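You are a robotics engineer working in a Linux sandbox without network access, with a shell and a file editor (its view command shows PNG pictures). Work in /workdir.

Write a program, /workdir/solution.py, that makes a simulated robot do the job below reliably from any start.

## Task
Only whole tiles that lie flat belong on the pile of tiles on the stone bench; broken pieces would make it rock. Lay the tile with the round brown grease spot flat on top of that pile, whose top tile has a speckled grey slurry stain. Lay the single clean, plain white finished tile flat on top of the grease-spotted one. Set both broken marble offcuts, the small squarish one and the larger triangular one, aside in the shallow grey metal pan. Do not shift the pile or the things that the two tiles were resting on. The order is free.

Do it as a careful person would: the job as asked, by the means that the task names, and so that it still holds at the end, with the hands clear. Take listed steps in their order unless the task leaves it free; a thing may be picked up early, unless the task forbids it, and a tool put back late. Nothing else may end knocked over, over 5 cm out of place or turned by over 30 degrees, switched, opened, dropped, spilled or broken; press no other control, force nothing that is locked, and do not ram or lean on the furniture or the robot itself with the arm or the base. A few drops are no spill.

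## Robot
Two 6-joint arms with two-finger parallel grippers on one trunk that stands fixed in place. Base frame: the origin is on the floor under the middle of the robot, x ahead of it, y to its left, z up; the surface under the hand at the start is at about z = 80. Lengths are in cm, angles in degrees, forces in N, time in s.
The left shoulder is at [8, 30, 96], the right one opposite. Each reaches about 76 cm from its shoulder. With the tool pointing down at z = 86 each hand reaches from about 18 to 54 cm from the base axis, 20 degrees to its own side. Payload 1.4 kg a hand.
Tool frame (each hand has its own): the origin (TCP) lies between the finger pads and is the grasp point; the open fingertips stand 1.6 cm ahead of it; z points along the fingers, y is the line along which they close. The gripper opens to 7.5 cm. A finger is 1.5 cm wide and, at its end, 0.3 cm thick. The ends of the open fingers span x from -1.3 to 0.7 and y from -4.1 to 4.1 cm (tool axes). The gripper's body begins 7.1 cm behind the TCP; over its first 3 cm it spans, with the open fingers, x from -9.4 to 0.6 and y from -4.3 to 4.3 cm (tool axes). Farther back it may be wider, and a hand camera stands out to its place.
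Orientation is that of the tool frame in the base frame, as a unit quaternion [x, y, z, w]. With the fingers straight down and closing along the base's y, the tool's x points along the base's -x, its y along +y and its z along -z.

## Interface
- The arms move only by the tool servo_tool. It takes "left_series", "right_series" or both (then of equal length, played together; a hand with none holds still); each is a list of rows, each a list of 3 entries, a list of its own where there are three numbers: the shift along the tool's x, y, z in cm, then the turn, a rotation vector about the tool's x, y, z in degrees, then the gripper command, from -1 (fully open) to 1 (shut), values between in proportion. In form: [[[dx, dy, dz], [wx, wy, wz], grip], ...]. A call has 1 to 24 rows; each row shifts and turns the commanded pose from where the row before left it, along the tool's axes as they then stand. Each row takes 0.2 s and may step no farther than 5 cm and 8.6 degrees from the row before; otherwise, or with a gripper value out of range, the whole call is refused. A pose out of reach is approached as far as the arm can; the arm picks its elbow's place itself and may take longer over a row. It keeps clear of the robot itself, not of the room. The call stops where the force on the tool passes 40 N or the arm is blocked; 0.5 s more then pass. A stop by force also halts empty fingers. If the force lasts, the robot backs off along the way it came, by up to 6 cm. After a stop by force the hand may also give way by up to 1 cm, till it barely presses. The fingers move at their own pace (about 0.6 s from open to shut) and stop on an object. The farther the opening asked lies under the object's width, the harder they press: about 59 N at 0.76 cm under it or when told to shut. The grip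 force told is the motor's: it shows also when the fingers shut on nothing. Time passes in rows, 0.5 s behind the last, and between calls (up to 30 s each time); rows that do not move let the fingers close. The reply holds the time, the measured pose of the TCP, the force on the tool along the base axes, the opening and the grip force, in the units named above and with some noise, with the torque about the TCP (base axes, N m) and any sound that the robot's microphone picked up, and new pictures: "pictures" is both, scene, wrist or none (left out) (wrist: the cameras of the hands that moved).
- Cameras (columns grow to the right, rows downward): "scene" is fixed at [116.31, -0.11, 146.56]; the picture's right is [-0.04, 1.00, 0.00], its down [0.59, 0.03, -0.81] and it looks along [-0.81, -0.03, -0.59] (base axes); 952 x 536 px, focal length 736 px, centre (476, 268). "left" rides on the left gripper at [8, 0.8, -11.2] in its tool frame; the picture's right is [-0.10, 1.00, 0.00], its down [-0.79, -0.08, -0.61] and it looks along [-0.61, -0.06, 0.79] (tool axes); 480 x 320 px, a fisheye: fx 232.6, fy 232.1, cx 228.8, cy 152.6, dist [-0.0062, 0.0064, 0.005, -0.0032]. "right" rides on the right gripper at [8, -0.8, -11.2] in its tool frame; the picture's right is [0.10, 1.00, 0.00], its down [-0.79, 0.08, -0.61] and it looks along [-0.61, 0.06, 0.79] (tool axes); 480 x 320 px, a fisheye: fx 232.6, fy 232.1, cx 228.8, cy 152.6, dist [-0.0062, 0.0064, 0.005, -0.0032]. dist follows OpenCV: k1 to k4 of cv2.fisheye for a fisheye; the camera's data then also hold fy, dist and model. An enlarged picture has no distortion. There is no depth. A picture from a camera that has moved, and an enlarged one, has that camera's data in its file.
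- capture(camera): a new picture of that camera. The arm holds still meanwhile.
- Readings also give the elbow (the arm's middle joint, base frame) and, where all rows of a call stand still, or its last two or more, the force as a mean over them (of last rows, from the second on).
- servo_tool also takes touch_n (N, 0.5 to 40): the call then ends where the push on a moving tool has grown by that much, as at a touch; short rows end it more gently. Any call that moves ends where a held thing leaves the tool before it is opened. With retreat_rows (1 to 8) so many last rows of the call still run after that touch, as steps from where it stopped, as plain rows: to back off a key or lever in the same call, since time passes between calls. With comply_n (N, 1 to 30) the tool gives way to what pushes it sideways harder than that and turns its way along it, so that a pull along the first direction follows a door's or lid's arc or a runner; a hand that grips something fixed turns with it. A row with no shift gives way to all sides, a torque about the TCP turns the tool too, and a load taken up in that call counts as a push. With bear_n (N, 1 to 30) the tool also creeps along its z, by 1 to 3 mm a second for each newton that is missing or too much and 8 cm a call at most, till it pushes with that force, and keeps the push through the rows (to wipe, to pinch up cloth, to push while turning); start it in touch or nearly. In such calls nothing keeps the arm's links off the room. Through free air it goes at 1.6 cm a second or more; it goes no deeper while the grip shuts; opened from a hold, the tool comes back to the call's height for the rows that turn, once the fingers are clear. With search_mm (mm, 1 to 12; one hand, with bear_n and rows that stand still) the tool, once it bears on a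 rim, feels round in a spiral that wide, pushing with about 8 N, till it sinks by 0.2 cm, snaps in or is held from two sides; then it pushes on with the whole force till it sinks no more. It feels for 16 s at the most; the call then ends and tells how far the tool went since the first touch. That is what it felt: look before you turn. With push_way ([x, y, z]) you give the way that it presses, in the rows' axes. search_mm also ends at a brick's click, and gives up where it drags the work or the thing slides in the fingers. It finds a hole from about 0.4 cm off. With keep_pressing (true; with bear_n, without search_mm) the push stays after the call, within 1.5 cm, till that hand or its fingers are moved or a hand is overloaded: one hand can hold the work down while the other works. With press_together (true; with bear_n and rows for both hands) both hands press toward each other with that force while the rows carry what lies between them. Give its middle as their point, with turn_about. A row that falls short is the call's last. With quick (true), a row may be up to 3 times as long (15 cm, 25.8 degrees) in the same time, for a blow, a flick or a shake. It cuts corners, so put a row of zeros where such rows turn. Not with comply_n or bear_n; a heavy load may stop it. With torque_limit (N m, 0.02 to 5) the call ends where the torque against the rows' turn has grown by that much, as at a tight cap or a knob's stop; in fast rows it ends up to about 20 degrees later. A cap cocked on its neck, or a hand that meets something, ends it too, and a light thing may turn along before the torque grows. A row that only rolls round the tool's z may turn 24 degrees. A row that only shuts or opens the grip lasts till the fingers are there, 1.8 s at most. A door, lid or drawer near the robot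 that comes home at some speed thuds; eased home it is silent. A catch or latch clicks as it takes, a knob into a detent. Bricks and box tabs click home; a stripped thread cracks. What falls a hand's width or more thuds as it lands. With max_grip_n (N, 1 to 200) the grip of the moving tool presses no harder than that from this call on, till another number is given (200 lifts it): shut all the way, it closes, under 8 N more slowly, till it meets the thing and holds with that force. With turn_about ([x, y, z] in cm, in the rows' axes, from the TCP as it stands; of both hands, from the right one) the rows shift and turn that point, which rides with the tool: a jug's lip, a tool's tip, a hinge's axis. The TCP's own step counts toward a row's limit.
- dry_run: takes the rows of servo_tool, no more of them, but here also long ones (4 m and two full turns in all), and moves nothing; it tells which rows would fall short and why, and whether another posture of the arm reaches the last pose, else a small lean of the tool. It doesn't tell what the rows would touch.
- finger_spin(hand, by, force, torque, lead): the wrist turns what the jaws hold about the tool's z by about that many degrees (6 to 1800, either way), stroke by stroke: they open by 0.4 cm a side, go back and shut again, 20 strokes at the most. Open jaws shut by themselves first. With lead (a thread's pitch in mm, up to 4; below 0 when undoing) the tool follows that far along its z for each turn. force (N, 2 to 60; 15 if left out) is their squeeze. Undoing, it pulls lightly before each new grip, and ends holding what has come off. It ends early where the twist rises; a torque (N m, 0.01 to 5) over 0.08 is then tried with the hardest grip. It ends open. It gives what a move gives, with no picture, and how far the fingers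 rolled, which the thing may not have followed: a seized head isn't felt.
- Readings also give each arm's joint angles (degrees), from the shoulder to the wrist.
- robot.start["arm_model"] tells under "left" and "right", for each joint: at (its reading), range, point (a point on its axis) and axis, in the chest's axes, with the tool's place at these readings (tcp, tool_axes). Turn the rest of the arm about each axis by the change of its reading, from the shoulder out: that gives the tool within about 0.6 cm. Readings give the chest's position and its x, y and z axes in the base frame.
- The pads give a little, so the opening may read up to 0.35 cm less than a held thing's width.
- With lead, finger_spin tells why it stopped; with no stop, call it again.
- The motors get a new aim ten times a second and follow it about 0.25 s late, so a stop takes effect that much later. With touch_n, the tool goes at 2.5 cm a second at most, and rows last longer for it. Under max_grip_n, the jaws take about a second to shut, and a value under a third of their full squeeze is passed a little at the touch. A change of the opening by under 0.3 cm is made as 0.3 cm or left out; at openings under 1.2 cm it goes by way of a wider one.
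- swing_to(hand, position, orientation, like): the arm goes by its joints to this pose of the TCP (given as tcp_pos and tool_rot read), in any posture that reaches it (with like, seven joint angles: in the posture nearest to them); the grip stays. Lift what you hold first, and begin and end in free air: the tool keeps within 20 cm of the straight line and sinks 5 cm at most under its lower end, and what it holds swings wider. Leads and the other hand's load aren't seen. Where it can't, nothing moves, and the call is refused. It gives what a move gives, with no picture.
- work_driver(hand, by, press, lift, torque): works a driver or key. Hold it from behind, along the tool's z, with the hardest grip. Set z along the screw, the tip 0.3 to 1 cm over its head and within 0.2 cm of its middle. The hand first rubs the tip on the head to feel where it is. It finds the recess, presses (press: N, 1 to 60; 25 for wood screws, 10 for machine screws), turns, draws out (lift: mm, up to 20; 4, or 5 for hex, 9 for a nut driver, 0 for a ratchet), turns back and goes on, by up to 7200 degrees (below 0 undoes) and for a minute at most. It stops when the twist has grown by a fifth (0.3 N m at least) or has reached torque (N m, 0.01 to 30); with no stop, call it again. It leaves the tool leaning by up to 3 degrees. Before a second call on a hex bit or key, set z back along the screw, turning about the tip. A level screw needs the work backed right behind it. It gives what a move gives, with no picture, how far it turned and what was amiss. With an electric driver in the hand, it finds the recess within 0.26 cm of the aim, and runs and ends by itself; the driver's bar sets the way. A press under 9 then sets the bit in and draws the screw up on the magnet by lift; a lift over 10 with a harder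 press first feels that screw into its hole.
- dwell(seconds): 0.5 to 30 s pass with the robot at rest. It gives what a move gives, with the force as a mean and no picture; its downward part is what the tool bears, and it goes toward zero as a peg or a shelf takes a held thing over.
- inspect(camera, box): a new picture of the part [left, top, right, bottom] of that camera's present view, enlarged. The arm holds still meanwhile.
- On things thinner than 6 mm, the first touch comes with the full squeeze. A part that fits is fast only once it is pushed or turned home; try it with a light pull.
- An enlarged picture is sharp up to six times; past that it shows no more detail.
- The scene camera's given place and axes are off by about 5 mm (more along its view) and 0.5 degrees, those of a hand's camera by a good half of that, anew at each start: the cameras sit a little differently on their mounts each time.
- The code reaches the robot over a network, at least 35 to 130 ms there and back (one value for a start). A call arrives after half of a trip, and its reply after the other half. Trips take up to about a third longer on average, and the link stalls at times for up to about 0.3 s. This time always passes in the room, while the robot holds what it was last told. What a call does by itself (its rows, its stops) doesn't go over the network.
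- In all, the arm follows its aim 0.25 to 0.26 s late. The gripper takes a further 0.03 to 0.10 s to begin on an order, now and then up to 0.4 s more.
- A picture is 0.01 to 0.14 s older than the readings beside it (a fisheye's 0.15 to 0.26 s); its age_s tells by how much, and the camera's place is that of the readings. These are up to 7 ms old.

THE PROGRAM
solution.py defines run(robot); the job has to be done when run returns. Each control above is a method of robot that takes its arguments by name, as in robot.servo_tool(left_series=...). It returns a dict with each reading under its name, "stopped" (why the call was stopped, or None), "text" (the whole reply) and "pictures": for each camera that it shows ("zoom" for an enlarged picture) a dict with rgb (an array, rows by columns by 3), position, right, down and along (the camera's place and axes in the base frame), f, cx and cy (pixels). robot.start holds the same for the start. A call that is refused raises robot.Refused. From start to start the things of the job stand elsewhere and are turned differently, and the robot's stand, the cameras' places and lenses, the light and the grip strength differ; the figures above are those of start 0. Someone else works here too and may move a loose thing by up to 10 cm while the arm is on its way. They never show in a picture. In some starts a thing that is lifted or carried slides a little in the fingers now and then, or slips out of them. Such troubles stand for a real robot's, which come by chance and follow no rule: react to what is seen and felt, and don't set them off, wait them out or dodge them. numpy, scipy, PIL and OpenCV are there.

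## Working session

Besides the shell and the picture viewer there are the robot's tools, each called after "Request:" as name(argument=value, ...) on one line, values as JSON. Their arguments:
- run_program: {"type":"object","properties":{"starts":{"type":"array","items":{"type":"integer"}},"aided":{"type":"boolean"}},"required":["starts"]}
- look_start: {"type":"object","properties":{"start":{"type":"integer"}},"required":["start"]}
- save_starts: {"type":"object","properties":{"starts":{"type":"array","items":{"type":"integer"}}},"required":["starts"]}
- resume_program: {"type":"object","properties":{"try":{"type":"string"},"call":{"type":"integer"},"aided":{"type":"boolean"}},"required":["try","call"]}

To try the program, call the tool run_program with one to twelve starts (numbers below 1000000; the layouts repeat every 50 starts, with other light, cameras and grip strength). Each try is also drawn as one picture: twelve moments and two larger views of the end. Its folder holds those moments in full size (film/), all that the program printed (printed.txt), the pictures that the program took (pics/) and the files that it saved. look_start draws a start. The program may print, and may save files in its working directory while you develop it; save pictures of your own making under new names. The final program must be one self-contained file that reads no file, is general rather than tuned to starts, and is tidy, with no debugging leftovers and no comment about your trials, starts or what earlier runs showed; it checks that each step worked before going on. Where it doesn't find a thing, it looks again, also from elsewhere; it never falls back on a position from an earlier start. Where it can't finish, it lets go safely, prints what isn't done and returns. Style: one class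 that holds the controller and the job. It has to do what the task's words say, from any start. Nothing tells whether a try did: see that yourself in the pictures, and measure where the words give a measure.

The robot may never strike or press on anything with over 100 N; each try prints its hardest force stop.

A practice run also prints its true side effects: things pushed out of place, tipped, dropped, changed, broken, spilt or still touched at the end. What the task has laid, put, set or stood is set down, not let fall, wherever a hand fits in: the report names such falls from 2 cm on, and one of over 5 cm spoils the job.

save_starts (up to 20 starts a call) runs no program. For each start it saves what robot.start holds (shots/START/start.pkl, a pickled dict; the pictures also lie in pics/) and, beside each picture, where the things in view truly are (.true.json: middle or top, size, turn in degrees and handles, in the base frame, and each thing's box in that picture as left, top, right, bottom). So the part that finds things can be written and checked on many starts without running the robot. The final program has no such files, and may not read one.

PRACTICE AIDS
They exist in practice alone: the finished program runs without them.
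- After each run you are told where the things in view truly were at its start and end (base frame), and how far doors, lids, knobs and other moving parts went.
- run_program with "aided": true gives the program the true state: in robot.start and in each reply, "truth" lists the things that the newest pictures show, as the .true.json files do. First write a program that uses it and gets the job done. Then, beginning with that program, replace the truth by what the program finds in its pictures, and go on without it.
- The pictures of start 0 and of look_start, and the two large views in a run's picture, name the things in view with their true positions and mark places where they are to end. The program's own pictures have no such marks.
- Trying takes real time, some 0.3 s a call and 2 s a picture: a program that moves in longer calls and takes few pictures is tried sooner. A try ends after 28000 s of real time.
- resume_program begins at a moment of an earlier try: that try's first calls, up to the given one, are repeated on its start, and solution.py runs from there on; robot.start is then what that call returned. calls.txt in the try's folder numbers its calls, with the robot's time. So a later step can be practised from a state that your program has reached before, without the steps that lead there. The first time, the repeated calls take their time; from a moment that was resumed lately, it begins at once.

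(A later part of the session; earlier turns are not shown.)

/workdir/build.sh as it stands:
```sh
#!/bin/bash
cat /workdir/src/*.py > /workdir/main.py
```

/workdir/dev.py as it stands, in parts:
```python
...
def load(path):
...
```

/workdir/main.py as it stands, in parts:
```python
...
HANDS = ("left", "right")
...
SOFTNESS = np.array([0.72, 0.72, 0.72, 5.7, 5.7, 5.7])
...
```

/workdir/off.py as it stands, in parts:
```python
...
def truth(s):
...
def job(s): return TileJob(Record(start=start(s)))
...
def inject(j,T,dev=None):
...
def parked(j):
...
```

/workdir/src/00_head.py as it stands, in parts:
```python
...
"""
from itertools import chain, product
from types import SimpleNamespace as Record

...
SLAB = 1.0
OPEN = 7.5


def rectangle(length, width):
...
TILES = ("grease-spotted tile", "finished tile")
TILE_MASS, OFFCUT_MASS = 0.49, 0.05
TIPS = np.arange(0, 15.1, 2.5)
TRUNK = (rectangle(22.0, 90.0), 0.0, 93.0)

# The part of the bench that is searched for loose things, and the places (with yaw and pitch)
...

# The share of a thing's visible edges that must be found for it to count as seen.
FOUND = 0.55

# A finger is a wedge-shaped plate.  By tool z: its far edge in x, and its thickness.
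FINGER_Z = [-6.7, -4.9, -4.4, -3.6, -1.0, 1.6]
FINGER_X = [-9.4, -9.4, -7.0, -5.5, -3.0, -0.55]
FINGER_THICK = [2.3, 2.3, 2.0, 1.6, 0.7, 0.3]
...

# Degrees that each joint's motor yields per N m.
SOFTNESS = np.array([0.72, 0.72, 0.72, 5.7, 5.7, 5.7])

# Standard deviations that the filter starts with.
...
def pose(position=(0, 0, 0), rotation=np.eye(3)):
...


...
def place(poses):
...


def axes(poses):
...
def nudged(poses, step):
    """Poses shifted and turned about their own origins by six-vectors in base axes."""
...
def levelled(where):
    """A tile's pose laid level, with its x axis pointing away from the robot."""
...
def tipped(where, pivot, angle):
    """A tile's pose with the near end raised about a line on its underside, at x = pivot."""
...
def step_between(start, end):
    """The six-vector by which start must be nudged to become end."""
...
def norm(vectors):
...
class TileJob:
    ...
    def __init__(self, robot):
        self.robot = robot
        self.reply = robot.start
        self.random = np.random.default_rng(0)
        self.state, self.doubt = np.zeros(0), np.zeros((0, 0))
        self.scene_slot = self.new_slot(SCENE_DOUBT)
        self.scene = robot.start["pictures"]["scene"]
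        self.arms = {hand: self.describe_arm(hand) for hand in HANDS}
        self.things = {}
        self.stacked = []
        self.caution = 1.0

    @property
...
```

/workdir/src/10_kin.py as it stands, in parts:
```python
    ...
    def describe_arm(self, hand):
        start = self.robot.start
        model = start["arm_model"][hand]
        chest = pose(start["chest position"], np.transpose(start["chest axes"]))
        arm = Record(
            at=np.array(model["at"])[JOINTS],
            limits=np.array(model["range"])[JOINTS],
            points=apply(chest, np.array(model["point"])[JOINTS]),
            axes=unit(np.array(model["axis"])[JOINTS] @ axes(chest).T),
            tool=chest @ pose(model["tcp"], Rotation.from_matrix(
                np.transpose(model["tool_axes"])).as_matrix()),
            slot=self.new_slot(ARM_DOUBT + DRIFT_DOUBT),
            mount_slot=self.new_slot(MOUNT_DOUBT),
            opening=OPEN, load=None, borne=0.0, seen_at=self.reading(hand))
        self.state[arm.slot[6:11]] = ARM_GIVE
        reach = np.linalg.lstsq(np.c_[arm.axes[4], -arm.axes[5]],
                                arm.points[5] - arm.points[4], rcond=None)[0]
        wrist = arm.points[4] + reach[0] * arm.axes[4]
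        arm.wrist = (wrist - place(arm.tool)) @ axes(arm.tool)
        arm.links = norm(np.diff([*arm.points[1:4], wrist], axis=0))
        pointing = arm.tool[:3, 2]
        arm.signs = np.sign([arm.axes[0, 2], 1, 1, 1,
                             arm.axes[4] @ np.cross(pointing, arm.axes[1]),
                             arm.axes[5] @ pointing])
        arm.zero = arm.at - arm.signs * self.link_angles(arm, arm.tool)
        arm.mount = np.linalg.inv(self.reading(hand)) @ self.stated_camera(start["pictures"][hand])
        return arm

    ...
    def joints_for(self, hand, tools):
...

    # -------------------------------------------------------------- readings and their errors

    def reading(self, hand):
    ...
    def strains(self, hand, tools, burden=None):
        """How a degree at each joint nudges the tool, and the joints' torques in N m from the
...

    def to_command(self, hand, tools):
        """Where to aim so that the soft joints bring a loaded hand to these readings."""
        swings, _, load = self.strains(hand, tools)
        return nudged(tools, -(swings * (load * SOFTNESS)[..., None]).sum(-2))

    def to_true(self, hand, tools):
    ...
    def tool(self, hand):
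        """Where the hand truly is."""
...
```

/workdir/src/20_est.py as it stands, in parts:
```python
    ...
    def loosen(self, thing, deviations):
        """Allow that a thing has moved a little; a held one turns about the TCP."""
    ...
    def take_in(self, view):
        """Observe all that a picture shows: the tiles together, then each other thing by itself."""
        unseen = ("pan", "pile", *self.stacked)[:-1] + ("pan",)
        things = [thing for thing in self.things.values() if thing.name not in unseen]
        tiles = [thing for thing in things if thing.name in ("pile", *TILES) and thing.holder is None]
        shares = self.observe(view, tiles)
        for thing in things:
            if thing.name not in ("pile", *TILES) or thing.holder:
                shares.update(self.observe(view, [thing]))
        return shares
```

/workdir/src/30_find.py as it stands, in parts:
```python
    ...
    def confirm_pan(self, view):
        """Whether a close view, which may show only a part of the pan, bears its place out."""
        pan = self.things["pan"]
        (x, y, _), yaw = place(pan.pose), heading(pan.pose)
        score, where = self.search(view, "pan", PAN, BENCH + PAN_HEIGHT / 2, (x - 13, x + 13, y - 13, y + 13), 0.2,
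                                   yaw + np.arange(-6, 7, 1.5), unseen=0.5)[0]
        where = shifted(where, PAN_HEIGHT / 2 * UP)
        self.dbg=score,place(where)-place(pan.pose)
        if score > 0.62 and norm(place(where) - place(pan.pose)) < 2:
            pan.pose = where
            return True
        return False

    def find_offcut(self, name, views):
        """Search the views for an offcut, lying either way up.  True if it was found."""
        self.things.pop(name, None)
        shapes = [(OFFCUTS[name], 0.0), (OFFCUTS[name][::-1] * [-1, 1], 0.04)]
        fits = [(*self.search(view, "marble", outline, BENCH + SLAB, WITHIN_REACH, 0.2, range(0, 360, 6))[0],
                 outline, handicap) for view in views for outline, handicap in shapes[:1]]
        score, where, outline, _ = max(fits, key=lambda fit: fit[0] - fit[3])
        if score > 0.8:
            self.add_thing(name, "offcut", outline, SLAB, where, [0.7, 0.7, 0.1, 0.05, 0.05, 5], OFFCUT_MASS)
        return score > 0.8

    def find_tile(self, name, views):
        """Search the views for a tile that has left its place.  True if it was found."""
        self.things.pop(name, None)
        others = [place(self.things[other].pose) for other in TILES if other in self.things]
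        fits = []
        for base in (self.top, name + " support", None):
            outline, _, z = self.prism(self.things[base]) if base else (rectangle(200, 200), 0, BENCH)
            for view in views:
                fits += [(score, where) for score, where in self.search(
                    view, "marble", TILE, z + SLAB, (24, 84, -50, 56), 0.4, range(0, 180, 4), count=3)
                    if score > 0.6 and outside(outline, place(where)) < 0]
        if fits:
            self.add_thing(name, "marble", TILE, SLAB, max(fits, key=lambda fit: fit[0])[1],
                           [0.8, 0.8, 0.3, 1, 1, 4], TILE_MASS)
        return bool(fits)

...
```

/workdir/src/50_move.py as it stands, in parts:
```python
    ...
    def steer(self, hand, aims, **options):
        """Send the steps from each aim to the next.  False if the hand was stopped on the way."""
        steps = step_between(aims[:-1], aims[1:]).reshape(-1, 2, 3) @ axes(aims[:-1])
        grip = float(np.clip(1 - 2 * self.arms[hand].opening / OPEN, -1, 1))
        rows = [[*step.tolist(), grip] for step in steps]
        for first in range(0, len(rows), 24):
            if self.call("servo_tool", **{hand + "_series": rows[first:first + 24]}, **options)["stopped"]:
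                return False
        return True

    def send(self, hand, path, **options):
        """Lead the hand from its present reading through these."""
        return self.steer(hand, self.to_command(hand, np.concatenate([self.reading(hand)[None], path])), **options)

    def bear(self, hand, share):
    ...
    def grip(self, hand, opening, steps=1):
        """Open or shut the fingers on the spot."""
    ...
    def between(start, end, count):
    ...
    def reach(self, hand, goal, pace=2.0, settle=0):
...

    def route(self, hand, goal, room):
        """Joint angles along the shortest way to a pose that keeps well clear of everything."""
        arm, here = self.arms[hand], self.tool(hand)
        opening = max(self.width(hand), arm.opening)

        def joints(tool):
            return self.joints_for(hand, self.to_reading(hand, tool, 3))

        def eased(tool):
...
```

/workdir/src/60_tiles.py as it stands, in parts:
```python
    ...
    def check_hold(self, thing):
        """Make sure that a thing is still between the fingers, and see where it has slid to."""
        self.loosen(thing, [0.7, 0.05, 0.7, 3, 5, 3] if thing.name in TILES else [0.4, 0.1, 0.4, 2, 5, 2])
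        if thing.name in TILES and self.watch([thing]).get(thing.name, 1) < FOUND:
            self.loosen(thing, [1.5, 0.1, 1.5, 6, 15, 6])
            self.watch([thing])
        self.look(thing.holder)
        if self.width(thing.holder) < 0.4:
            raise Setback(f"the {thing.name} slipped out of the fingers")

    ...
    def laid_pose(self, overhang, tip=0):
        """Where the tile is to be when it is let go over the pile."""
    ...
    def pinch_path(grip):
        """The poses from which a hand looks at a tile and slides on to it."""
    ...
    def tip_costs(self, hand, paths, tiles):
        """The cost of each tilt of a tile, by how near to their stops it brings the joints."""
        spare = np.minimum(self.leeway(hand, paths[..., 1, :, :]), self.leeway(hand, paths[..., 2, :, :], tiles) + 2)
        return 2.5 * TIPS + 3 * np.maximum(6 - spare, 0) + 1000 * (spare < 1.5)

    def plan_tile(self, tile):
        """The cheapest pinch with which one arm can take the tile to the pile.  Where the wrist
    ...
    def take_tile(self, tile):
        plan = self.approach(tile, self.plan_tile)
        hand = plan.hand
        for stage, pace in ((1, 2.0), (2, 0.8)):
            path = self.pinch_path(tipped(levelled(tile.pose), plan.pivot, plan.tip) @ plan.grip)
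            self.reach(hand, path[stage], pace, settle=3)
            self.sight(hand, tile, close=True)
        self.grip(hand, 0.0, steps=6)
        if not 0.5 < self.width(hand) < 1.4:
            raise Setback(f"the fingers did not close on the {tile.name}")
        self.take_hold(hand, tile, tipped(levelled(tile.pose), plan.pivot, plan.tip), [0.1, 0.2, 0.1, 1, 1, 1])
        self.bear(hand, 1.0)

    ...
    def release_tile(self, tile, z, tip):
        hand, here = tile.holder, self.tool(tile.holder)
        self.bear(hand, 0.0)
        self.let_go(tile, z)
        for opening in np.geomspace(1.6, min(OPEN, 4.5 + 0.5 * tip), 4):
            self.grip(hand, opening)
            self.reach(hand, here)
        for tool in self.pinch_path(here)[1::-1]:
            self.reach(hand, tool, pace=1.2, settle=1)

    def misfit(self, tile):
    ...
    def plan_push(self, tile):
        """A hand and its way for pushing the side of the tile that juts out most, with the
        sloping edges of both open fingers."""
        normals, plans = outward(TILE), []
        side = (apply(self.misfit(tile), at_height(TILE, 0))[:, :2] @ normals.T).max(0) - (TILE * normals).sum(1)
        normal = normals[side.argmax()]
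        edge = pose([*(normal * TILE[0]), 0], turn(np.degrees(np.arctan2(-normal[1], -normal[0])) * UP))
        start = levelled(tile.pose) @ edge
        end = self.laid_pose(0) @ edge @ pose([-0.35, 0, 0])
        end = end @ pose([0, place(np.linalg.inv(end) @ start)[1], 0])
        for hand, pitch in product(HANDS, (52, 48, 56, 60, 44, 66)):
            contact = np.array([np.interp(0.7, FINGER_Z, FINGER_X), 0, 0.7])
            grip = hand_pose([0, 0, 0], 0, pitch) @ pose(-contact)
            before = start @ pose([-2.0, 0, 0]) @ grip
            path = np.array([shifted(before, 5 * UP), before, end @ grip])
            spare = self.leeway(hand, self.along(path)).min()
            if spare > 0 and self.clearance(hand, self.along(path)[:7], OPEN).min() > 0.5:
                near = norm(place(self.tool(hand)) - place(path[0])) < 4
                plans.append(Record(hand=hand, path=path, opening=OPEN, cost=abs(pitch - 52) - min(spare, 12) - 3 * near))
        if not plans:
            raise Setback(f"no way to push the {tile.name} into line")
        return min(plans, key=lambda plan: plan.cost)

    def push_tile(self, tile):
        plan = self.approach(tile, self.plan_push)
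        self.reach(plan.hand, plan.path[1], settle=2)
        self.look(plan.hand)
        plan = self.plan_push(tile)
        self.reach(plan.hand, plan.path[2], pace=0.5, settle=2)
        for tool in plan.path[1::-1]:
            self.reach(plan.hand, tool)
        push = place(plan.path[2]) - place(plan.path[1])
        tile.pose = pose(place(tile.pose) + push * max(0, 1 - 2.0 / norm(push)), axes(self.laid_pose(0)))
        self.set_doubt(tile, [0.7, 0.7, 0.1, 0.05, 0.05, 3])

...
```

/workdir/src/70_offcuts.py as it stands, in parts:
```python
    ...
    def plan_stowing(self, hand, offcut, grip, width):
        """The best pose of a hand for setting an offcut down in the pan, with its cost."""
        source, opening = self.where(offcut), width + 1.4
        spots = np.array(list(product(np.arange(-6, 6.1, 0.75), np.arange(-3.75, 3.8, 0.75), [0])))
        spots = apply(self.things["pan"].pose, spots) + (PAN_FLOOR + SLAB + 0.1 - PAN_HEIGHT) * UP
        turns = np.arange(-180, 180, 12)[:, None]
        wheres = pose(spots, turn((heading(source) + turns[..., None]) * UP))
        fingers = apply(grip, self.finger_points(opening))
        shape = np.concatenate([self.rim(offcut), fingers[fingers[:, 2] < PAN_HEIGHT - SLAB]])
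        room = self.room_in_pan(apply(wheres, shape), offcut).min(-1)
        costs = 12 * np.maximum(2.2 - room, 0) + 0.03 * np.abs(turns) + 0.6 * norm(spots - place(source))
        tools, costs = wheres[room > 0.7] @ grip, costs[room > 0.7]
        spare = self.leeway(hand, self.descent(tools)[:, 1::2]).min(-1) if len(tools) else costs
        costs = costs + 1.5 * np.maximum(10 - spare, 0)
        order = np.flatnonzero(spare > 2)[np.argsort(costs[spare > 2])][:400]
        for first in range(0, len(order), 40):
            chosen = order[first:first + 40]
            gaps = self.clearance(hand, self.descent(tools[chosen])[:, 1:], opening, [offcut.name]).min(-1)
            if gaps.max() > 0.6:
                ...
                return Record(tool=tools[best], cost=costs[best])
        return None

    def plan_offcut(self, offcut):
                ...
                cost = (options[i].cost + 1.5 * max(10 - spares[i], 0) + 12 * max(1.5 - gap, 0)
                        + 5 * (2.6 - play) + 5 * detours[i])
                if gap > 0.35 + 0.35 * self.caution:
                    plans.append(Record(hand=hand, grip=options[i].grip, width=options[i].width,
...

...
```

```bash
cd /workdir && cat > t22.py <<'E'
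import sys,pickle,numpy as np
from main import *
np.set_printoptions(precision=2,suppress=True,linewidth=200)
for s in (0,3,6,14,19,25):
    L=pickle.load(open(f'runs/010_start{s}/soft.pkl','rb'))
    for hand in HANDS:
        R=[x for x in L if x[1]==hand]
        cmd=np.array([x[2] for x in R]);rd=np.array([x[3] for x in R]);ld=np.array([x[4] for x in R])
        e=(cmd-rd+SOFTNESS*ld)[1:];d=np.diff(rd,axis=0);ok=(np.abs(ld[1:]).sum(1)<0.3)&~np.isnan(e).any(1)&~np.isnan(d).any(1)
        out=''
        for j in range(6):
            p=e[ok&(d[:,j]>0.5),j];m=e[ok&(d[:,j]<-0.5),j]
            f=lambda v:'%5.2f(%.2f)'%(np.median(v),1.48*np.median(np.abs(v-np.median(v)))) if len(v) else '   -   '
            out+=' |'+f(p)+f(m)
        print(s,hand[0],ok.sum(),out)
E
python t22.py
```

```text
0 l 18  | 0.13(0.04)-0.47(0.16) | 0.11(0.30)-0.43(0.29) | 0.79(0.46) 0.01(0.66) |-0.29(0.32)-0.38(0.24) | 0.10(0.08)-0.20(0.05) | 0.13(0.10)-0.53(0.20)
0 r 137  | 0.20(0.15)-0.29(0.24) | 0.76(0.51)-0.55(0.35) | 0.32(0.65)-0.42(0.51) | 0.37(0.71)-0.18(0.54) | 0.37(0.14)-0.20(0.06) | 0.27(0.26)-0.15(0.17)
3 l 18  | 0.11(0.08)-0.27(0.12) | 0.88(0.41)-0.53(0.21) | 0.30(0.30)-0.19(0.85) |-0.24(0.07)-0.18(0.43) | 0.31(0.15)-0.26(0.07) | 0.20(0.06)-0.21(0.14)
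3 r 143  | 0.10(0.15)-0.32(0.17) | 0.60(0.30)-0.69(0.35) | 0.37(0.39)-0.37(0.39) | 0.15(0.34)-0.37(0.50) | 0.22(0.33)-0.24(0.17) | 0.25(0.21)-0.51(0.30)
6 l 26  | 0.01(0.24)-0.05(0.19) | 0.42(0.17)-0.75(0.23) | 0.88(0.26)-0.33(0.29) | 0.05(0.24)-0.53(0.10) | 0.17(0.11)-0.26(0.06) | 0.26(0.23)-0.31(0.14)
6 r 137  | 0.22(0.07)-0.22(0.13) | 0.73(0.32)-0.60(0.28) | 0.16(0.35)-0.88(0.80) | 0.31(0.72)-0.36(0.40) | 0.38(0.12)-0.22(0.21) | 0.23(0.25)-0.04(0.28)
14 l 71  | 0.16(0.12)-0.10(0.11) | 0.58(0.32)-0.65(0.25) | 0.33(0.33)-0.59(0.36) | 0.17(0.33)-0.27(0.35) | 0.49(0.28)-0.14(0.15) | 0.23(0.13)-0.07(0.09)
14 r 152  | 0.12(0.08)-0.24(0.14) | 0.55(0.37)-0.80(0.28) | 0.45(0.33)-0.22(0.33) |-0.02(0.51)-0.50(0.38) | 0.37(0.24)-0.30(0.21) | 0.31(0.18)-0.30(0.25)
19 l 125  | 1.57(1.32) 1.61(1.26) | 0.81(0.82)-0.80(0.60) | 0.07(1.00)-2.34(2.13) | 1.02(0.99)-0.15(0.72) | 0.25(0.56)-0.16(0.48) | 1.85(1.01) 1.64(1.18)
19 r 160  | 0.09(0.18)-0.32(0.36) | 0.38(0.48)-0.83(0.45) | 0.61(0.62) 0.50(1.18) |-0.87(1.07)-1.14(1.28) | 0.64(0.56)-0.00(0.52) |-0.40(0.71)-0.70(0.67)
25 l 70  | 0.18(0.12)-0.09(0.19) | 0.41(0.37)-0.90(0.27) | 0.70(0.41)-0.19(0.41) | 0.13(0.21)-0.56(0.28) | 0.33(0.11)-0.12(0.15) | 0.24(0.23)-0.11(0.21)
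25 r 150  | 0.22(0.13)-0.18(0.33) | 0.56(0.44)-0.65(0.30) | 0.66(0.63)-0.29(0.87) |-0.15(0.57)-0.54(0.47) | 0.39(0.19)-0.28(0.17) | 0.14(0.28)-0.18(0.27)
```

```bash
cd /workdir && grep -v "^ obs.*\(rack\|wheel\)" runs/010_start19/dev.txt | awk '/^## review/{r=1} /^## (take|att|lay|push|rel|set|put)/{r=0} !r||/^##|FIND|Setb|STOP/' | grep -n "STOP\|Setback\|^##\| grip \| bear " | cut -c1-150 | head -70; python - <<'E'
import pickle
st,log=pickle.load(open('/workdir/runs/010_start19/log.pkl','rb'))
for c,a,r,n,d in log:
    for h in('left','right'):
        if d['arms'][h].load: print(n,'t=%.1f'%r['t'],h,d['arms'][h].load.name[:5],r[h+'_width'],r[h+'_grip_force'],end=' | ')
E
```

```text
26:## attempt 31 t=34 ['triangular offcut']
27:## take_offcut 31 t=34 ['triangular offcut']
42: grip right call 51 0.0 -> 4.79 60.4 moved [-0.04 -0.01 -0.01 -0.09  0.09 -0.07] F [-2.8, 0.2, 12.1]
52:## set_offcut_down 58 t=79 ['triangular offcut']
56: grip right call 67 6.1899999999999995 -> 6.2 0.2 moved [ 0.01 -0.02  0.03 -0.01 -0.11  0.  ] F [-0.1, -0.2, 0.8]
62:## attempt 72 t=95 ['small offcut']
63:## take_offcut 72 t=95 ['small offcut']
68:Setback: the small offcut is not where it was
69:## review 76 t=102 []
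71:## take_offcut 101 t=134 ['small offcut']
88: grip left call 119 0.0 -> 2.48 60.0 moved [-0.01 -0.09  0.    0.06 -0.09 -0.26] F [-3.3, 0.4, 0.4]
89:   STOPPED 120 stopped in row 5 (left hand): the held thing left the tool; the commanded pose is now the measured one
90:Setback: the left hand was stopped: stopped in row 5 (left hand): the held thing left the tool; the commanded pose is now the measured one
91: grip left call 122 2.0 -> 2.01 0.1 moved [ 0.02  0.04 -0.04  0.   -0.   -0.  ] F [0.9, -0.2, 0.0]
92:## review 123 t=166 []
94:## take_offcut 146 t=191 ['small offcut']
109: grip left call 164 0.0 -> 2.44 60.3 moved [-0.   -0.   -0.02  0.1   0.03  0.03] F [-0.4, 0.4, 1.4]
114:   STOPPED 168 stopped in row 7 (left hand): the held thing left the tool; the commanded pose is now the measured one
115:Setback: the left hand was stopped: stopped in row 7 (left hand): the held thing left the tool; the commanded pose is now the measured one
116:## review 169 t=222 []
119:## attempt 192 t=247 ['grease-spotted tile']
120:## take_tile 192 t=247 ['grease-spotted tile']
128: grip right call 208 0.0 -> 0.99 59.8 moved [ 0.04  0.05 -0.1   0.06  0.06  0.28] F [-1.8, 0.3, 1.6]
129: bear right call 209 1.0 moved [ 0.04  0.01 -0.03 -0.37 -0.1   0.03] F [-3.0, -2.6, -4.4] 59.6
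130:## lay_tile 209 t=287 ['grease-spotted tile']
146:## release_tile 224 t=302 ['grease-spotted tile', np.float64(91.73779175464848), np.float64(0.0)]
147: bear right call 225 0.0 moved [-0.06 -0.01  0.02  0.4  -0.24  0.23] F [-1.2, -1.8, 1.6] 59.8
148: grip right call 226 1.6 -> 1.58 0.1 moved [ 0.02 -0.02  0.06  0.17 -0.06 -0.17] F [0.1, -0.4, 1.1]
150: grip right call 228 2.258486469314468 -> 2.28 0.0 moved [ 0.08 -0.04  0.06  0.06 -0.06  0.06] F [0.7, -1.5, 0.2]
152: grip right call 230 3.187975707547833 -> 3.17 0.0 moved [ 0.09 -0.07  0.06  0.17 -0.06 -0.06] F [-0.1, -0.9, -0.1]
154: grip right call 232 4.5 -> 4.49 0.0 moved [ 0.05 -0.03  0.04  0.   -0.12 -0.11] F [0.0, -0.2, 0.7]
159:## push_tile 238 t=319 ['grease-spotted tile']
170:## attempt 251 t=335 ['finished tile']
171:## take_tile 251 t=335 ['finished tile']
183: grip right call 269 0.0 -> 0.99 60.3 moved [ 0.01  0.05  0.88  1.56 -0.79 -0.02] F [1.0, 1.9, 1.1]
184: bear right call 270 1.0 moved [ 0.31  0.46  0.62 -0.22  0.2  -0.19] F [-9.7, -17.4, -0.5] 60.2
185:## lay_tile 270 t=372 ['finished tile']
199:## release_tile 285 t=387 ['finished tile', np.float64(92.71063903899903), np.float64(2.5)]
200: bear right call 286 0.0 moved [-0.4  -0.31 -0.65  0.21  0.89 -0.04] F [1.8, 1.4, -1.2] 60.3
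201: grip right call 287 1.6 -> 1.58 0.0 moved [ 0.03 -0.03 -0.09 -0.03  0.23  0.  ] F [1.0, 0.0, 0.8]
203: grip right call 289 2.450770270091367 -> 2.51 0.7 moved [ 0.1   0.13  0.44  0.17 -0.85 -0.06] F [-0.7, -2.2, -0.9]
205: grip right call 291 3.7539218229773197 -> 3.8 0.0 moved [ 0.07  0.04  0.1   0.13 -0.1   0.13] F [-1.0, 0.2, -2.4]
207: grip right call 293 5.75 -> 5.78 0.1 moved [ 0.   -0.02  0.01  0.   -0.   -0.36] F [-1.2, -0.6, -1.4]
212:## push_tile 299 t=403 ['finished tile']
223:## review 312 t=420 []
225:## attempt 337 t=451 ['small offcut']
226:## take_offcut 337 t=451 ['small offcut']
243: grip left call 355 0.0 -> 2.54 59.5 moved [ 0.11  0.05  0.   -0.01 -0.13  0.47] F [-1.9, 0.5, 0.8]
244:   STOPPED 356 stopped in row 5 (left hand): the held thing left the tool; the commanded pose is now the measured one
245:Setback: the left hand was stopped: stopped in row 5 (left hand): the held thing left the tool; the commanded pose is now the measured one
246: grip left call 358 2.0 -> 2.01 0.2 moved [-0.    0.01  0.    0.   -0.   -0.  ] F [-0.6, -0.4, -0.3]
247:## review 359 t=482 []
249:## take_offcut 382 t=507 ['small offcut']
266: grip left call 400 0.0 -> 2.57 60.3 moved [-0.03  0.03 -0.01 -0.08  0.21  0.12] F [-0.3, 0.8, 0.8]
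276:## set_offcut_down 407 t=538 ['small offcut']
280: grip left call 416 3.9699999999999998 -> 3.99 0.0 moved [-0.04 -0.09  0.03 -0.03 -0.15 -0.03] F [-0.2, 0.0, 0.5]
286:## review 421 t=553 []
54 t=72.3 right trian 4.79 59.7 | 57 t=78.6 right trian 4.79 59.4 | 58 t=78.6 right trian 4.79 59.4 | 167 t=218.1 left small 2.44 59.8 | 212 t=290.1 right greas 0.99 59.8 | 213 t=290.1 right greas 0.99 59.8 | 216 t=296.0 right greas 0.99 60.1 | 217 t=296.0 right greas 0.99 60.1 | 221 t=299.5 right greas 0.99 59.8 | 222 t=299.5 right greas 0.99 59.8 | 273 t=374.3 right finis 2.21 4.5 | 274 t=374.3 right finis 2.21 4.5 | 277 t=380.3 right finis 0.99 59.7 | 278 t=380.3 right finis 0.99 59.7 | 282 t=384.3 right finis 0.99 60.2 | 283 t=384.3 right finis 0.99 60.2 | 403 t=533.7 left small 2.57 60.1 | 406 t=537.9 left small 2.57 60.0 | 407 t=537.9 left small 2.57 60.0 | 
```

```bash
cd /workdir && cat t20.py | head -40; cat off.py | head -60; sed -n '/## take_tile 251/,/## lay_tile/p' runs/010_start19/dev.txt | grep -v "obs.*\(rack\|wheel\)" | cut -c1-170
```

```text
from off import *
class J(TileJob):
    def plan_stowing(s,*a):
        s.n+=1;return super().plan_stowing(*a)
for s in (0,14,18,25,30):
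  for gone in (0,1):
    out=''
    for yaw in range(0,180,15):
        j=J(Record(start=start(s)));T=truth(s);inject(j,T);parked(j);j.n=0
        if gone:
            del j.things['finished tile'];del j.things['grease-spotted tile'];j.things['pile'].pose[2,3]+=2;j.things['pile'].height+=2
        n='small offcut';t=j.add_thing(n,'marble',OFFCUTS[n],1.,pose(T[n]['centre'][:2]+[81],turn(yaw*UP)),[.1]*6,.05)
        try: p=j.plan_offcut(t);out+=' %s%2.0f'%(p.hand[0],p.cost)
        except Setback: out+=' S%-2d'%j.n if j.n else ' ---'
    print('%2d'%s,gone,np.array(T['pile']['centre'][:2]),place(t.pose)[:2],T[n]['yaw'],out,flush=True)
from main import *
import pickle,json,time,sys
np.set_printoptions(precision=2,suppress=True,linewidth=170)
def start(s): return pickle.load(open(f'/workdir/shots/{s%50}/start.pkl','rb'))
def truth(s):
    d={}
    for t in json.load(open(f'/workdir/shots/{s%50}/pics/000_scene.true.json'))['things']:
        n={'slurry-stained tile':'pile','settling pan':'pan','drying rack':'rack','spare polishing wheel':'wheel'}.get(t['name'],t['name'])
        if n=='marble offcut': n='small offcut' if t['size'][0]<5 else 'triangular offcut'
        d[n]=t
    return d
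def job(s): return TileJob(Record(start=start(s)))
def overlay(j,view,things,k=2):
    im=cv2.resize(view.picture['rgb'][:,:,::-1],None,fx=k,fy=k,interpolation=cv2.INTER_CUBIC);cam=j.camera(view.source)
    for t in things:
        rows=j.edge_points(view,t)
        for u in pixels(view.picture,cam,apply(j.where(t),rows[:,0])): cv2.circle(im,tuple(((u+.5)*k*16-8).astype(int)),16,(0,0,255),-1,cv2.LINE_AA,4)
    return im
def inject(j,T,dev=None):
    g=lambda n:pose(T[n]['centre'][:2]+[T[n]['foot_top_z'][1]],turn(T[n]['yaw']*UP))
    r=pose(rotation=turn(-90*UP));d=dev or [.02,.02,.02,.02,.02,.05]
    for n in('pile','grease-spotted tile','finished tile'):
        j.add_thing(n,'marble',TILE,11. if n=='pile' else 1.,levelled(g(n)@r),d,.49)
    j.add_thing('rack','rack',RACK,7.,g('rack')@r,d);j.add_thing('wheel','wheel',WHEEL,12.5,g('wheel'),d)
    j.add_thing('pan','pan',PAN,2.2,g('pan')@r,d)
def parked(j):
    for h in HANDS:
        p=j.rest_pose(h);j.reply={**j.reply,h+'_tcp_pos':place(p),h+'_tool_rot':Rotation.from_matrix(axes(p)).as_quat()}
def logged(run,s): return pickle.load(open(f'/workdir/runs/{run:03d}_start{s}/log.pkl','rb'))
S8=[2,5,7,8,9,10,12,14,19,25,28,39]
## take_tile 251 t=335 ['finished tile']
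 reach right call 253 [ 45.55  27.91 100.81] miss [ 0.02 -0.01 -0.61 -0.2   0.11 -0.08] F [-3.6, -9.5, 1.3] w 3.23
 obs 254 r d0.1 fini 0.71 [-0.03  0.42 -0.19]/0.1
 obs 254 r d0.0 tria 0.89 [-0.38 -0.63 -0.15]/-0.1
 obs 254 r d0.1 smal 0.97 [-0.1   0.05 -0.09]/0.4
 reach right call 257 [45.54 27.89 92.83] miss [ 0.02  0.06 -0.06  0.14  0.14 -0.07] F [1.2, 2.7, 0.8] w 3.23
 obs 258 r d0.0 grea 0.78 [-0.03  0.25 -0.31]/-0.0 | fini 0.57 [-0.04  0.4  -0.16]/0.1
 obs 258 r d0.0 tria 1.00 [-0.38 -0.65 -0.12]/-0.1
 obs 258 r d0.1 smal 1.00 [-0.09  0.06 -0.11]/0.5
 reach right call 262 [49.98 28.68 92.84] miss [ 0.02 -0.03 -0.83 -0.87  0.45  0.07] F [4.9, 9.5, -3.1] w 3.23
 obs 263 r d0.0 grea 0.88 [-0.03  0.25 -0.31]/-0.0 | fini 0.48 [-0.04  0.4  -0.16]/0.1
 obs 263 r d0.2 smal 1.00 [-0.08  0.07 -0.1 ]/0.4
 grip right call 269 0.0 -> 0.99 60.3 moved [ 0.01  0.05  0.88  1.56 -0.79 -0.02] F [1.0, 1.9, 1.1]
 bear right call 270 1.0 moved [ 0.31  0.46  0.62 -0.22  0.2  -0.19] F [-9.7, -17.4, -0.5] 60.2
## lay_tile 270 t=372 ['finished tile']
```

```bash
cd /workdir && rm -rf src_bak2 && cp -r src src_bak2 && python - <<'E'
import re
def sub(f,a,b,n=1):
    p='/workdir/src/'+f;s=open(p).read();assert s.count(a)>=1,(f,a);open(p,'w').write(s.replace(a,b) if n==0 else s.replace(a,b,n))
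sub('00_head.py','''# Degrees that each joint's motor yields per N m.
SOFTNESS = np.array([0.72, 0.72, 0.72, 5.7, 5.7, 5.7])
''','''# Degrees that each joint's motor yields per N m, and by which friction holds the joint back.
SOFTNESS = np.array([0.72, 0.72, 0.72, 5.7, 5.7, 5.7])
FRICTION = np.array([0.15, 0.55, 0.35, 0.2, 0.2, 0.2])
''')
sub('00_head.py','from itertools import chain, product\n','from collections import Counter\nfrom itertools import chain, product\n')
sub('00_head.py','''        self.caution = 1.0
''','''        self.setbacks = Counter()
''')
sub('00_head.py','''# The share of a thing's visible edges that must be found for it to count as seen.
FOUND = 0.55
''','''# The share of a thing's visible edges that must be found for it to count as seen.
FOUND = 0.55

# How often in all the job may be taken up anew.
ATTEMPTS = 24
''')
sub('10_kin.py','opening=OPEN, load=None, borne=0.0, seen_at','opening=OPEN, load=None, borne=0.0, lead=np.zeros(6), seen_at')
sub('10_kin.py','''    def to_command(self, hand, tools):
        """Where to aim so that the soft joints bring a loaded hand to these readings."""
        swings, _, load = self.strains(hand, tools)
        return nudged(tools, -(swings * (load * SOFTNESS)[..., None]).sum(-2))
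''','''    def to_command(self, hand, tools, leads=0):
        """Where to aim so that the soft joints bring a loaded hand to these readings, with the
        joints' aims running ahead by the leads."""
        swings, _, load = self.strains(hand, tools)
        return nudged(tools, (swings * (leads - load * SOFTNESS)[..., None]).sum(-2))
''')
sub('10_kin.py','''    # -------------------------------------------------------------- readings and their errors
''','''    def stretch(self, hand, tools):
        """A cost for reaching far out, where the joints' friction and give tell most."""
        return 0.6 * np.maximum(norm((place(tools) - self.arms[hand].points[0])[..., :2]) - 54, 0)

    # -------------------------------------------------------------- readings and their errors
''')
sub('20_est.py','''        unseen = ("pan", "pile", *self.stacked)[:-1] + ("pan",)
        things = [thing for thing in self.things.values() if thing.name not in unseen]
''','''        covered = ("pile", *self.stacked)[:-1]
        things = [thing for name, thing in self.things.items() if name != "pan" and name not in covered]
''')
sub('50_move.py','''        steps = step_between(aims[:-1], aims[1:]).reshape(-1, 2, 3) @ axes(aims[:-1])
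''','''        sizes = norm(step_between(aims[:-1], aims[1:]).reshape(-1, 2, 3))
        aims = np.concatenate([aims[:1], *map(self.between, aims, aims[1:], (sizes / ROW).max(1).astype(int) + 1)])
        steps = step_between(aims[:-1], aims[1:]).reshape(-1, 2, 3) @ axes(aims[:-1])
''')
sub('00_head.py','OPEN = 7.5\n','OPEN = 7.5\nROW = (4.9, 8.5)\n')
sub('50_move.py','''        """Lead the hand from its present reading through these."""
        return self.steer(hand, self.to_command(hand, np.concatenate([self.reading(hand)[None], path])), **options)
''','''        """Lead the hand from its present reading through these.  Each joint's aim runs ahead by
        as much as friction holds it back, so it changes sides where the joint turns round."""
        arm, path = self.arms[hand], np.concatenate([self.reading(hand)[None], path])
        leads = [arm.lead]
        for change in np.nan_to_num(np.diff(self.joints_for(hand, path), axis=0)):
            leads.append(np.clip(leads[-1] + 5 * change, -FRICTION, FRICTION))
        arm.lead = leads[-1]
        return self.steer(hand, self.to_command(hand, path, np.array(leads)), **options)
''')
sub('50_move.py','''    def route(self, hand, goal, room):''','''    def creep(self, hand, goal, pace, settle):
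        """Move straight in short legs, each of which makes up for what the last one missed."""
        here = self.tool(hand)
        for leg in self.between(here, goal, int(norm(place(goal) - place(here)) / 1.6) + 1)[:-1]:
            self.reach(hand, leg, pace)
        self.reach(hand, goal, pace, settle)

    def route(self, hand, goal, room):''')
sub('50_move.py','''        """Make sure that a thing is still between the fingers, and see where it has slid to."""
        self.loosen(''','''        """Make sure that a thing is still between the fingers, and see where it has slid to."""
        for _ in range(4):
            if self.reply[thing.holder + "_grip_force"] < 25:
                self.grip(thing.holder, 0.0)
        self.loosen(''')
sub('60_tiles.py','''        return 2.5 * TIPS + 3 * np.maximum(6 - spare, 0) + 1000 * (spare < 1.5)''','''        return (2.5 * TIPS + self.stretch(hand, paths[..., 2, :, :])
                + 3 * np.maximum(6 - spare, 0) + 1000 * (spare < 1.5))''')
sub('60_tiles.py','''        for stage, pace in ((1, 2.0), (2, 0.8)):
            path = self.pinch_path(tipped(levelled(tile.pose), plan.pivot, plan.tip) @ plan.grip)
            self.reach(hand, path[stage], pace, settle=3)
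''','''        for stage, move, pace in ((1, self.reach, 2.0), (2, self.creep, 0.8)):
            path = self.pinch_path(tipped(levelled(tile.pose), plan.pivot, plan.tip) @ plan.grip)
            move(hand, path[stage], pace, settle=2)
''')
sub('60_tiles.py','''        for tool in self.pinch_path(here)[1::-1]:
            self.reach(hand, tool, pace=1.2, settle=1)
''','''        self.creep(hand, self.pinch_path(here)[1], pace=1.2, settle=1)
        self.reach(hand, self.pinch_path(here)[0], pace=1.2)
''')
sub('60_tiles.py','start @ pose([-2.0, 0, 0]) @ grip','start @ pose([-RUN_UP, 0, 0]) @ grip')
sub('60_tiles.py','1 - 2.0 / norm(push)','1 - RUN_UP / norm(push)')
sub('00_head.py','TIPS = np.arange(0, 15.1, 2.5)\n','TIPS = np.arange(0, 15.1, 2.5)\nRUN_UP = 2.5\n')
sub('60_tiles.py','self.reach(plan.hand, plan.path[2], pace=0.5, settle=2)','self.creep(plan.hand, plan.path[2], pace=0.5, settle=1)')
sub('70_offcuts.py','''                        + 5 * (2.6 - play) + 5 * detours[i])
                if gap > 0.35 + 0.35 * self.caution:''','''                        + 5 * (2.6 - play) + 5 * detours[i] + self.stretch(hand, paths[i, -1]))
                if gap > (0.35 if self.setbacks[offcut.name] else 0.7):''')
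sub('70_offcuts.py','costs = costs + 1.5 * np.maximum(10 - spare, 0)','costs = costs + 1.5 * np.maximum(10 - spare, 0) + self.stretch(hand, tools)')
sub('30_find.py','''        self.dbg=score,place(where)-place(pan.pose)
''','')
sub('30_find.py','''        others = [place(self.things[other].pose) for other in TILES if other in self.things]
''','')
sub('30_find.py','[0.7, 0.7, 0.1, 0.05, 0.05, 5], OFFCUT_MASS','[0.9, 0.9, 0.1, 0.05, 0.05, 5], OFFCUT_MASS')
E
./build.sh; cat > t23.py <<'E'
from off import *
for s in range(40):
    j=job(s);T=truth(s);inject(j,T);parked(j);out=''
    for n in TILES:
        t=j.things[n];sup=min((j.things[k] for k in('rack','wheel')),key=lambda u:norm(place(u.pose)-place(t.pose)));j.things[n+' support']=sup
        try:
            p=j.plan_tile(t);lt=np.degrees(np.arccos(np.clip((p.lay[2]@np.linalg.inv(p.grip))[2,2],-1,1)))
            d=lambda x:norm((place(x)-j.arms[p.hand].points[0])[:2])
            out+=' | %s at %s %s tip %.1f/%.1f d %.0f/%.0f cost %.0f'%(n[:4],np.round(place(t.pose)),p.hand[0],p.tip,lt,d(p.path[2]),d(p.lay[2]),p.cost)
        except Setback as e: out+=' | '+str(e)
        t.pose=j.laid_pose(0);j.stacked.append(n)
    print(s,out,flush=True)
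E
timeout 550 python t23.py
```

```text
0  | grea at [ 58. -15.  88.] r tip 5.0/0.0 d 50/59 cost 39 | fini at [56. 28. 94.] r tip 0.0/0.0 d 70/53 cost 20
1  | grea at [ 64. -10.  88.] r tip 0.0/0.0 d 57/66 cost 27 | fini at [61. 32. 94.] r tip 0.0/0.0 d 76/60 cost 16
2  | grea at [ 58. -15.  88.] r tip 5.0/0.0 d 50/59 cost 39 | fini at [56. 28. 94.] r tip 0.0/0.0 d 70/53 cost 20
3  | grea at [ 54. -15.  88.] r tip 7.5/0.0 d 46/55 cost 46 | fini at [51. 28. 94.] r tip 0.0/2.5 d 67/49 cost 24
4  | grea at [ 54. -10.  88.] r tip 2.5/0.0 d 48/59 cost 38 | fini at [51. 32. 94.] r tip 0.0/2.5 d 70/53 cost 22
5  | grea at [ 58. -10.  88.] r tip 0.0/0.0 d 52/62 cost 33 | fini at [56. 32. 94.] r tip 0.0/0.0 d 73/56 cost 17
6  | grea at [ 58. -20.  88.] l tip 0.0/5.0 d 65/50 cost 39 | fini at [56. 22. 94.] l tip 2.5/0.0 d 45/55 cost 24
7  | grea at [ 58. -15.  88.] r tip 5.0/0.0 d 50/59 cost 39 | fini at [56. 28. 94.] r tip 0.0/0.0 d 70/53 cost 20
8  | grea at [ 54. -15.  88.] r tip 7.5/0.0 d 46/55 cost 46 | fini at [51. 28. 94.] r tip 0.0/2.5 d 67/49 cost 24
9  | grea at [ 54. -10.  88.] r tip 2.5/0.0 d 48/59 cost 38 | fini at [51. 32. 94.] r tip 0.0/2.5 d 70/53 cost 22
10  | grea at [ 58. -10.  88.] r tip 0.0/0.0 d 52/62 cost 33 | fini at [56. 32. 94.] r tip 0.0/0.0 d 73/56 cost 18
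11  | grea at [ 58. -15.  88.] r tip 5.0/0.0 d 50/59 cost 39 | fini at [56. 28. 94.] r tip 0.0/0.0 d 70/53 cost 20
12  | grea at [ 54. -15.  88.] r tip 7.5/0.0 d 46/55 cost 46 | fini at [51. 28. 94.] r tip 0.0/2.5 d 67/49 cost 24
13  | grea at [ 54. -15.  88.] r tip 7.5/0.0 d 46/55 cost 46 | fini at [51. 28. 94.] r tip 0.0/2.5 d 67/49 cost 24
14  | grea at [ 58. -15.  88.] r tip 5.0/0.0 d 50/59 cost 39 | fini at [56. 28. 94.] r tip 0.0/0.0 d 70/53 cost 20
15  | grea at [ 58. -15.  88.] r tip 5.0/0.0 d 50/59 cost 39 | fini at [56. 28. 94.] r tip 0.0/0.0 d 70/53 cost 20
16  | grea at [ 64. -20.  88.] r tip 0.0/0.0 d 53/60 cost 33 | fini at [61. 22. 94.] l tip 0.0/0.0 d 50/59 cost 16
17  | grea at [ 58. -10.  88.] r tip 0.0/0.0 d 52/62 cost 32 | fini at [56. 32. 94.] r tip 0.0/0.0 d 73/56 cost 17
18  | grea at [ 58. -20.  88.] l tip 0.0/5.0 d 65/50 cost 39 | fini at [56. 22. 94.] l tip 2.5/0.0 d 45/55 cost 24
19  | grea at [ 58. -10.  88.] r tip 0.0/0.0 d 52/62 cost 33 | fini at [56. 32. 94.] r tip 0.0/0.0 d 73/56 cost 17
20  | grea at [ 54. -10.  88.] r tip 2.5/0.0 d 48/59 cost 38 | fini at [51. 32. 94.] r tip 0.0/2.5 d 70/53 cost 22
21  | grea at [ 54. -15.  88.] r tip 7.5/0.0 d 46/55 cost 46 | fini at [51. 28. 94.] r tip 0.0/2.5 d 67/49 cost 24
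22  | grea at [ 64. -15.  88.] r tip 0.0/0.0 d 55/63 cost 29 | fini at [61. 28. 94.] r tip 0.0/0.0 d 73/58 cost 15
23  | grea at [ 58. -15.  88.] r tip 5.0/0.0 d 50/59 cost 39 | fini at [56. 28. 94.] r tip 0.0/0.0 d 70/53 cost 20
24  | grea at [ 64. -10.  88.] r tip 0.0/0.0 d 57/66 cost 27 | fini at [61. 32. 94.] r tip 0.0/0.0 d 76/60 cost 16
25  | grea at [ 64. -15.  88.] r tip 0.0/0.0 d 55/63 cost 29 | fini at [61. 28. 94.] r tip 0.0/0.0 d 73/58 cost 15
26  | grea at [ 58. -15.  88.] r tip 5.0/0.0 d 50/59 cost 39 | fini at [56. 28. 94.] r tip 0.0/0.0 d 70/53 cost 20
27  | grea at [ 58. -15.  88.] r tip 5.0/0.0 d 50/59 cost 39 | fini at [56. 28. 94.] r tip 0.0/0.0 d 70/53 cost 20
28  | grea at [ 58. -15.  88.] r tip 5.0/0.0 d 50/59 cost 39 | fini at [56. 28. 94.] r tip 0.0/0.0 d 70/53 cost 20
29  | grea at [ 54. -10.  88.] r tip 2.5/0.0 d 48/59 cost 38 | fini at [51. 32. 94.] r tip 0.0/2.5 d 70/53 cost 22
30  | grea at [ 64. -15.  88.] r tip 0.0/0.0 d 55/63 cost 29 | fini at [61. 28. 94.] r tip 0.0/0.0 d 73/58 cost 15
31  | grea at [ 58. -20.  88.] l tip 0.0/5.0 d 65/50 cost 39 | fini at [56. 22. 94.] l tip 2.5/0.0 d 45/55 cost 24
32  | grea at [ 58. -10.  88.] r tip 0.0/0.0 d 52/62 cost 33 | fini at [56. 32. 94.] r tip 0.0/0.0 d 73/56 cost 18
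33  | grea at [ 64. -10.  88.] r tip 0.0/0.0 d 57/66 cost 27 | fini at [61. 32. 94.] r tip 0.0/0.0 d 76/60 cost 16
34  | grea at [ 58. -15.  88.] r tip 5.0/0.0 d 50/59 cost 39 | fini at [56. 28. 94.] r tip 0.0/0.0 d 70/53 cost 20
35  | grea at [ 54. -15.  88.] r tip 7.5/0.0 d 46/55 cost 46 | fini at [51. 28. 94.] r tip 0.0/2.5 d 67/49 cost 24
36  | grea at [ 58. -10.  88.] r tip 0.0/0.0 d 52/62 cost 33 | fini at [56. 32. 94.] r tip 0.0/0.0 d 73/56 cost 18
37  | grea at [ 58. -20.  88.] l tip 0.0/5.0 d 65/50 cost 39 | fini at [56. 22. 94.] l tip 2.5/0.0 d 45/55 cost 24
38  | grea at [ 64. -15.  88.] r tip 0.0/0.0 d 55/63 cost 32 | fini at [61. 28. 94.] r tip 0.0/0.0 d 73/58 cost 15
39  | grea at [ 58. -15.  88.] r tip 5.0/0.0 d 50/59 cost 39 | fini at [56. 28. 94.] r tip 0.0/0.0 d 70/53 cost 20Traceback (most recent call last):
  File "<stdin>", line 70, in <module>
  File "<stdin>", line 3, in sub
AssertionError: ('50_move.py', '        """Make sure that a thing is still between the fingers, and see where it has slid to."""\n        self.loosen(')
```

```bash
cd /workdir && diff -rq src src_bak2; grep -n "def check_hold\|def creep\|def stretch\|RUN_UP\|self.caution\|self.dbg\|^ROW\|^FRICTION\|^ATTEMPTS" src/*.py
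```

```text
Files src/00_head.py and src_bak2/00_head.py differ
Files src/10_kin.py and src_bak2/10_kin.py differ
Files src/20_est.py and src_bak2/20_est.py differ
Files src/50_move.py and src_bak2/50_move.py differ
src/00_head.py:26:ROW = (4.9, 8.5)
src/00_head.py:57:ATTEMPTS = 24
src/00_head.py:68:FRICTION = np.array([0.15, 0.55, 0.35, 0.2, 0.2, 0.2])
src/10_kin.py:78:    def stretch(self, hand, tools):
src/30_find.py:142:        self.dbg=score,place(where)-place(pan.pose)
src/50_move.py:63:    def creep(self, hand, goal, pace, settle):
src/60_tiles.py:16:    def check_hold(self, thing):
src/70_offcuts.py:79:                if gap > 0.35 + 0.35 * self.caution:
src/80_job.py:60:        for self.caution in (1.0, 0.0, 0.0):
```

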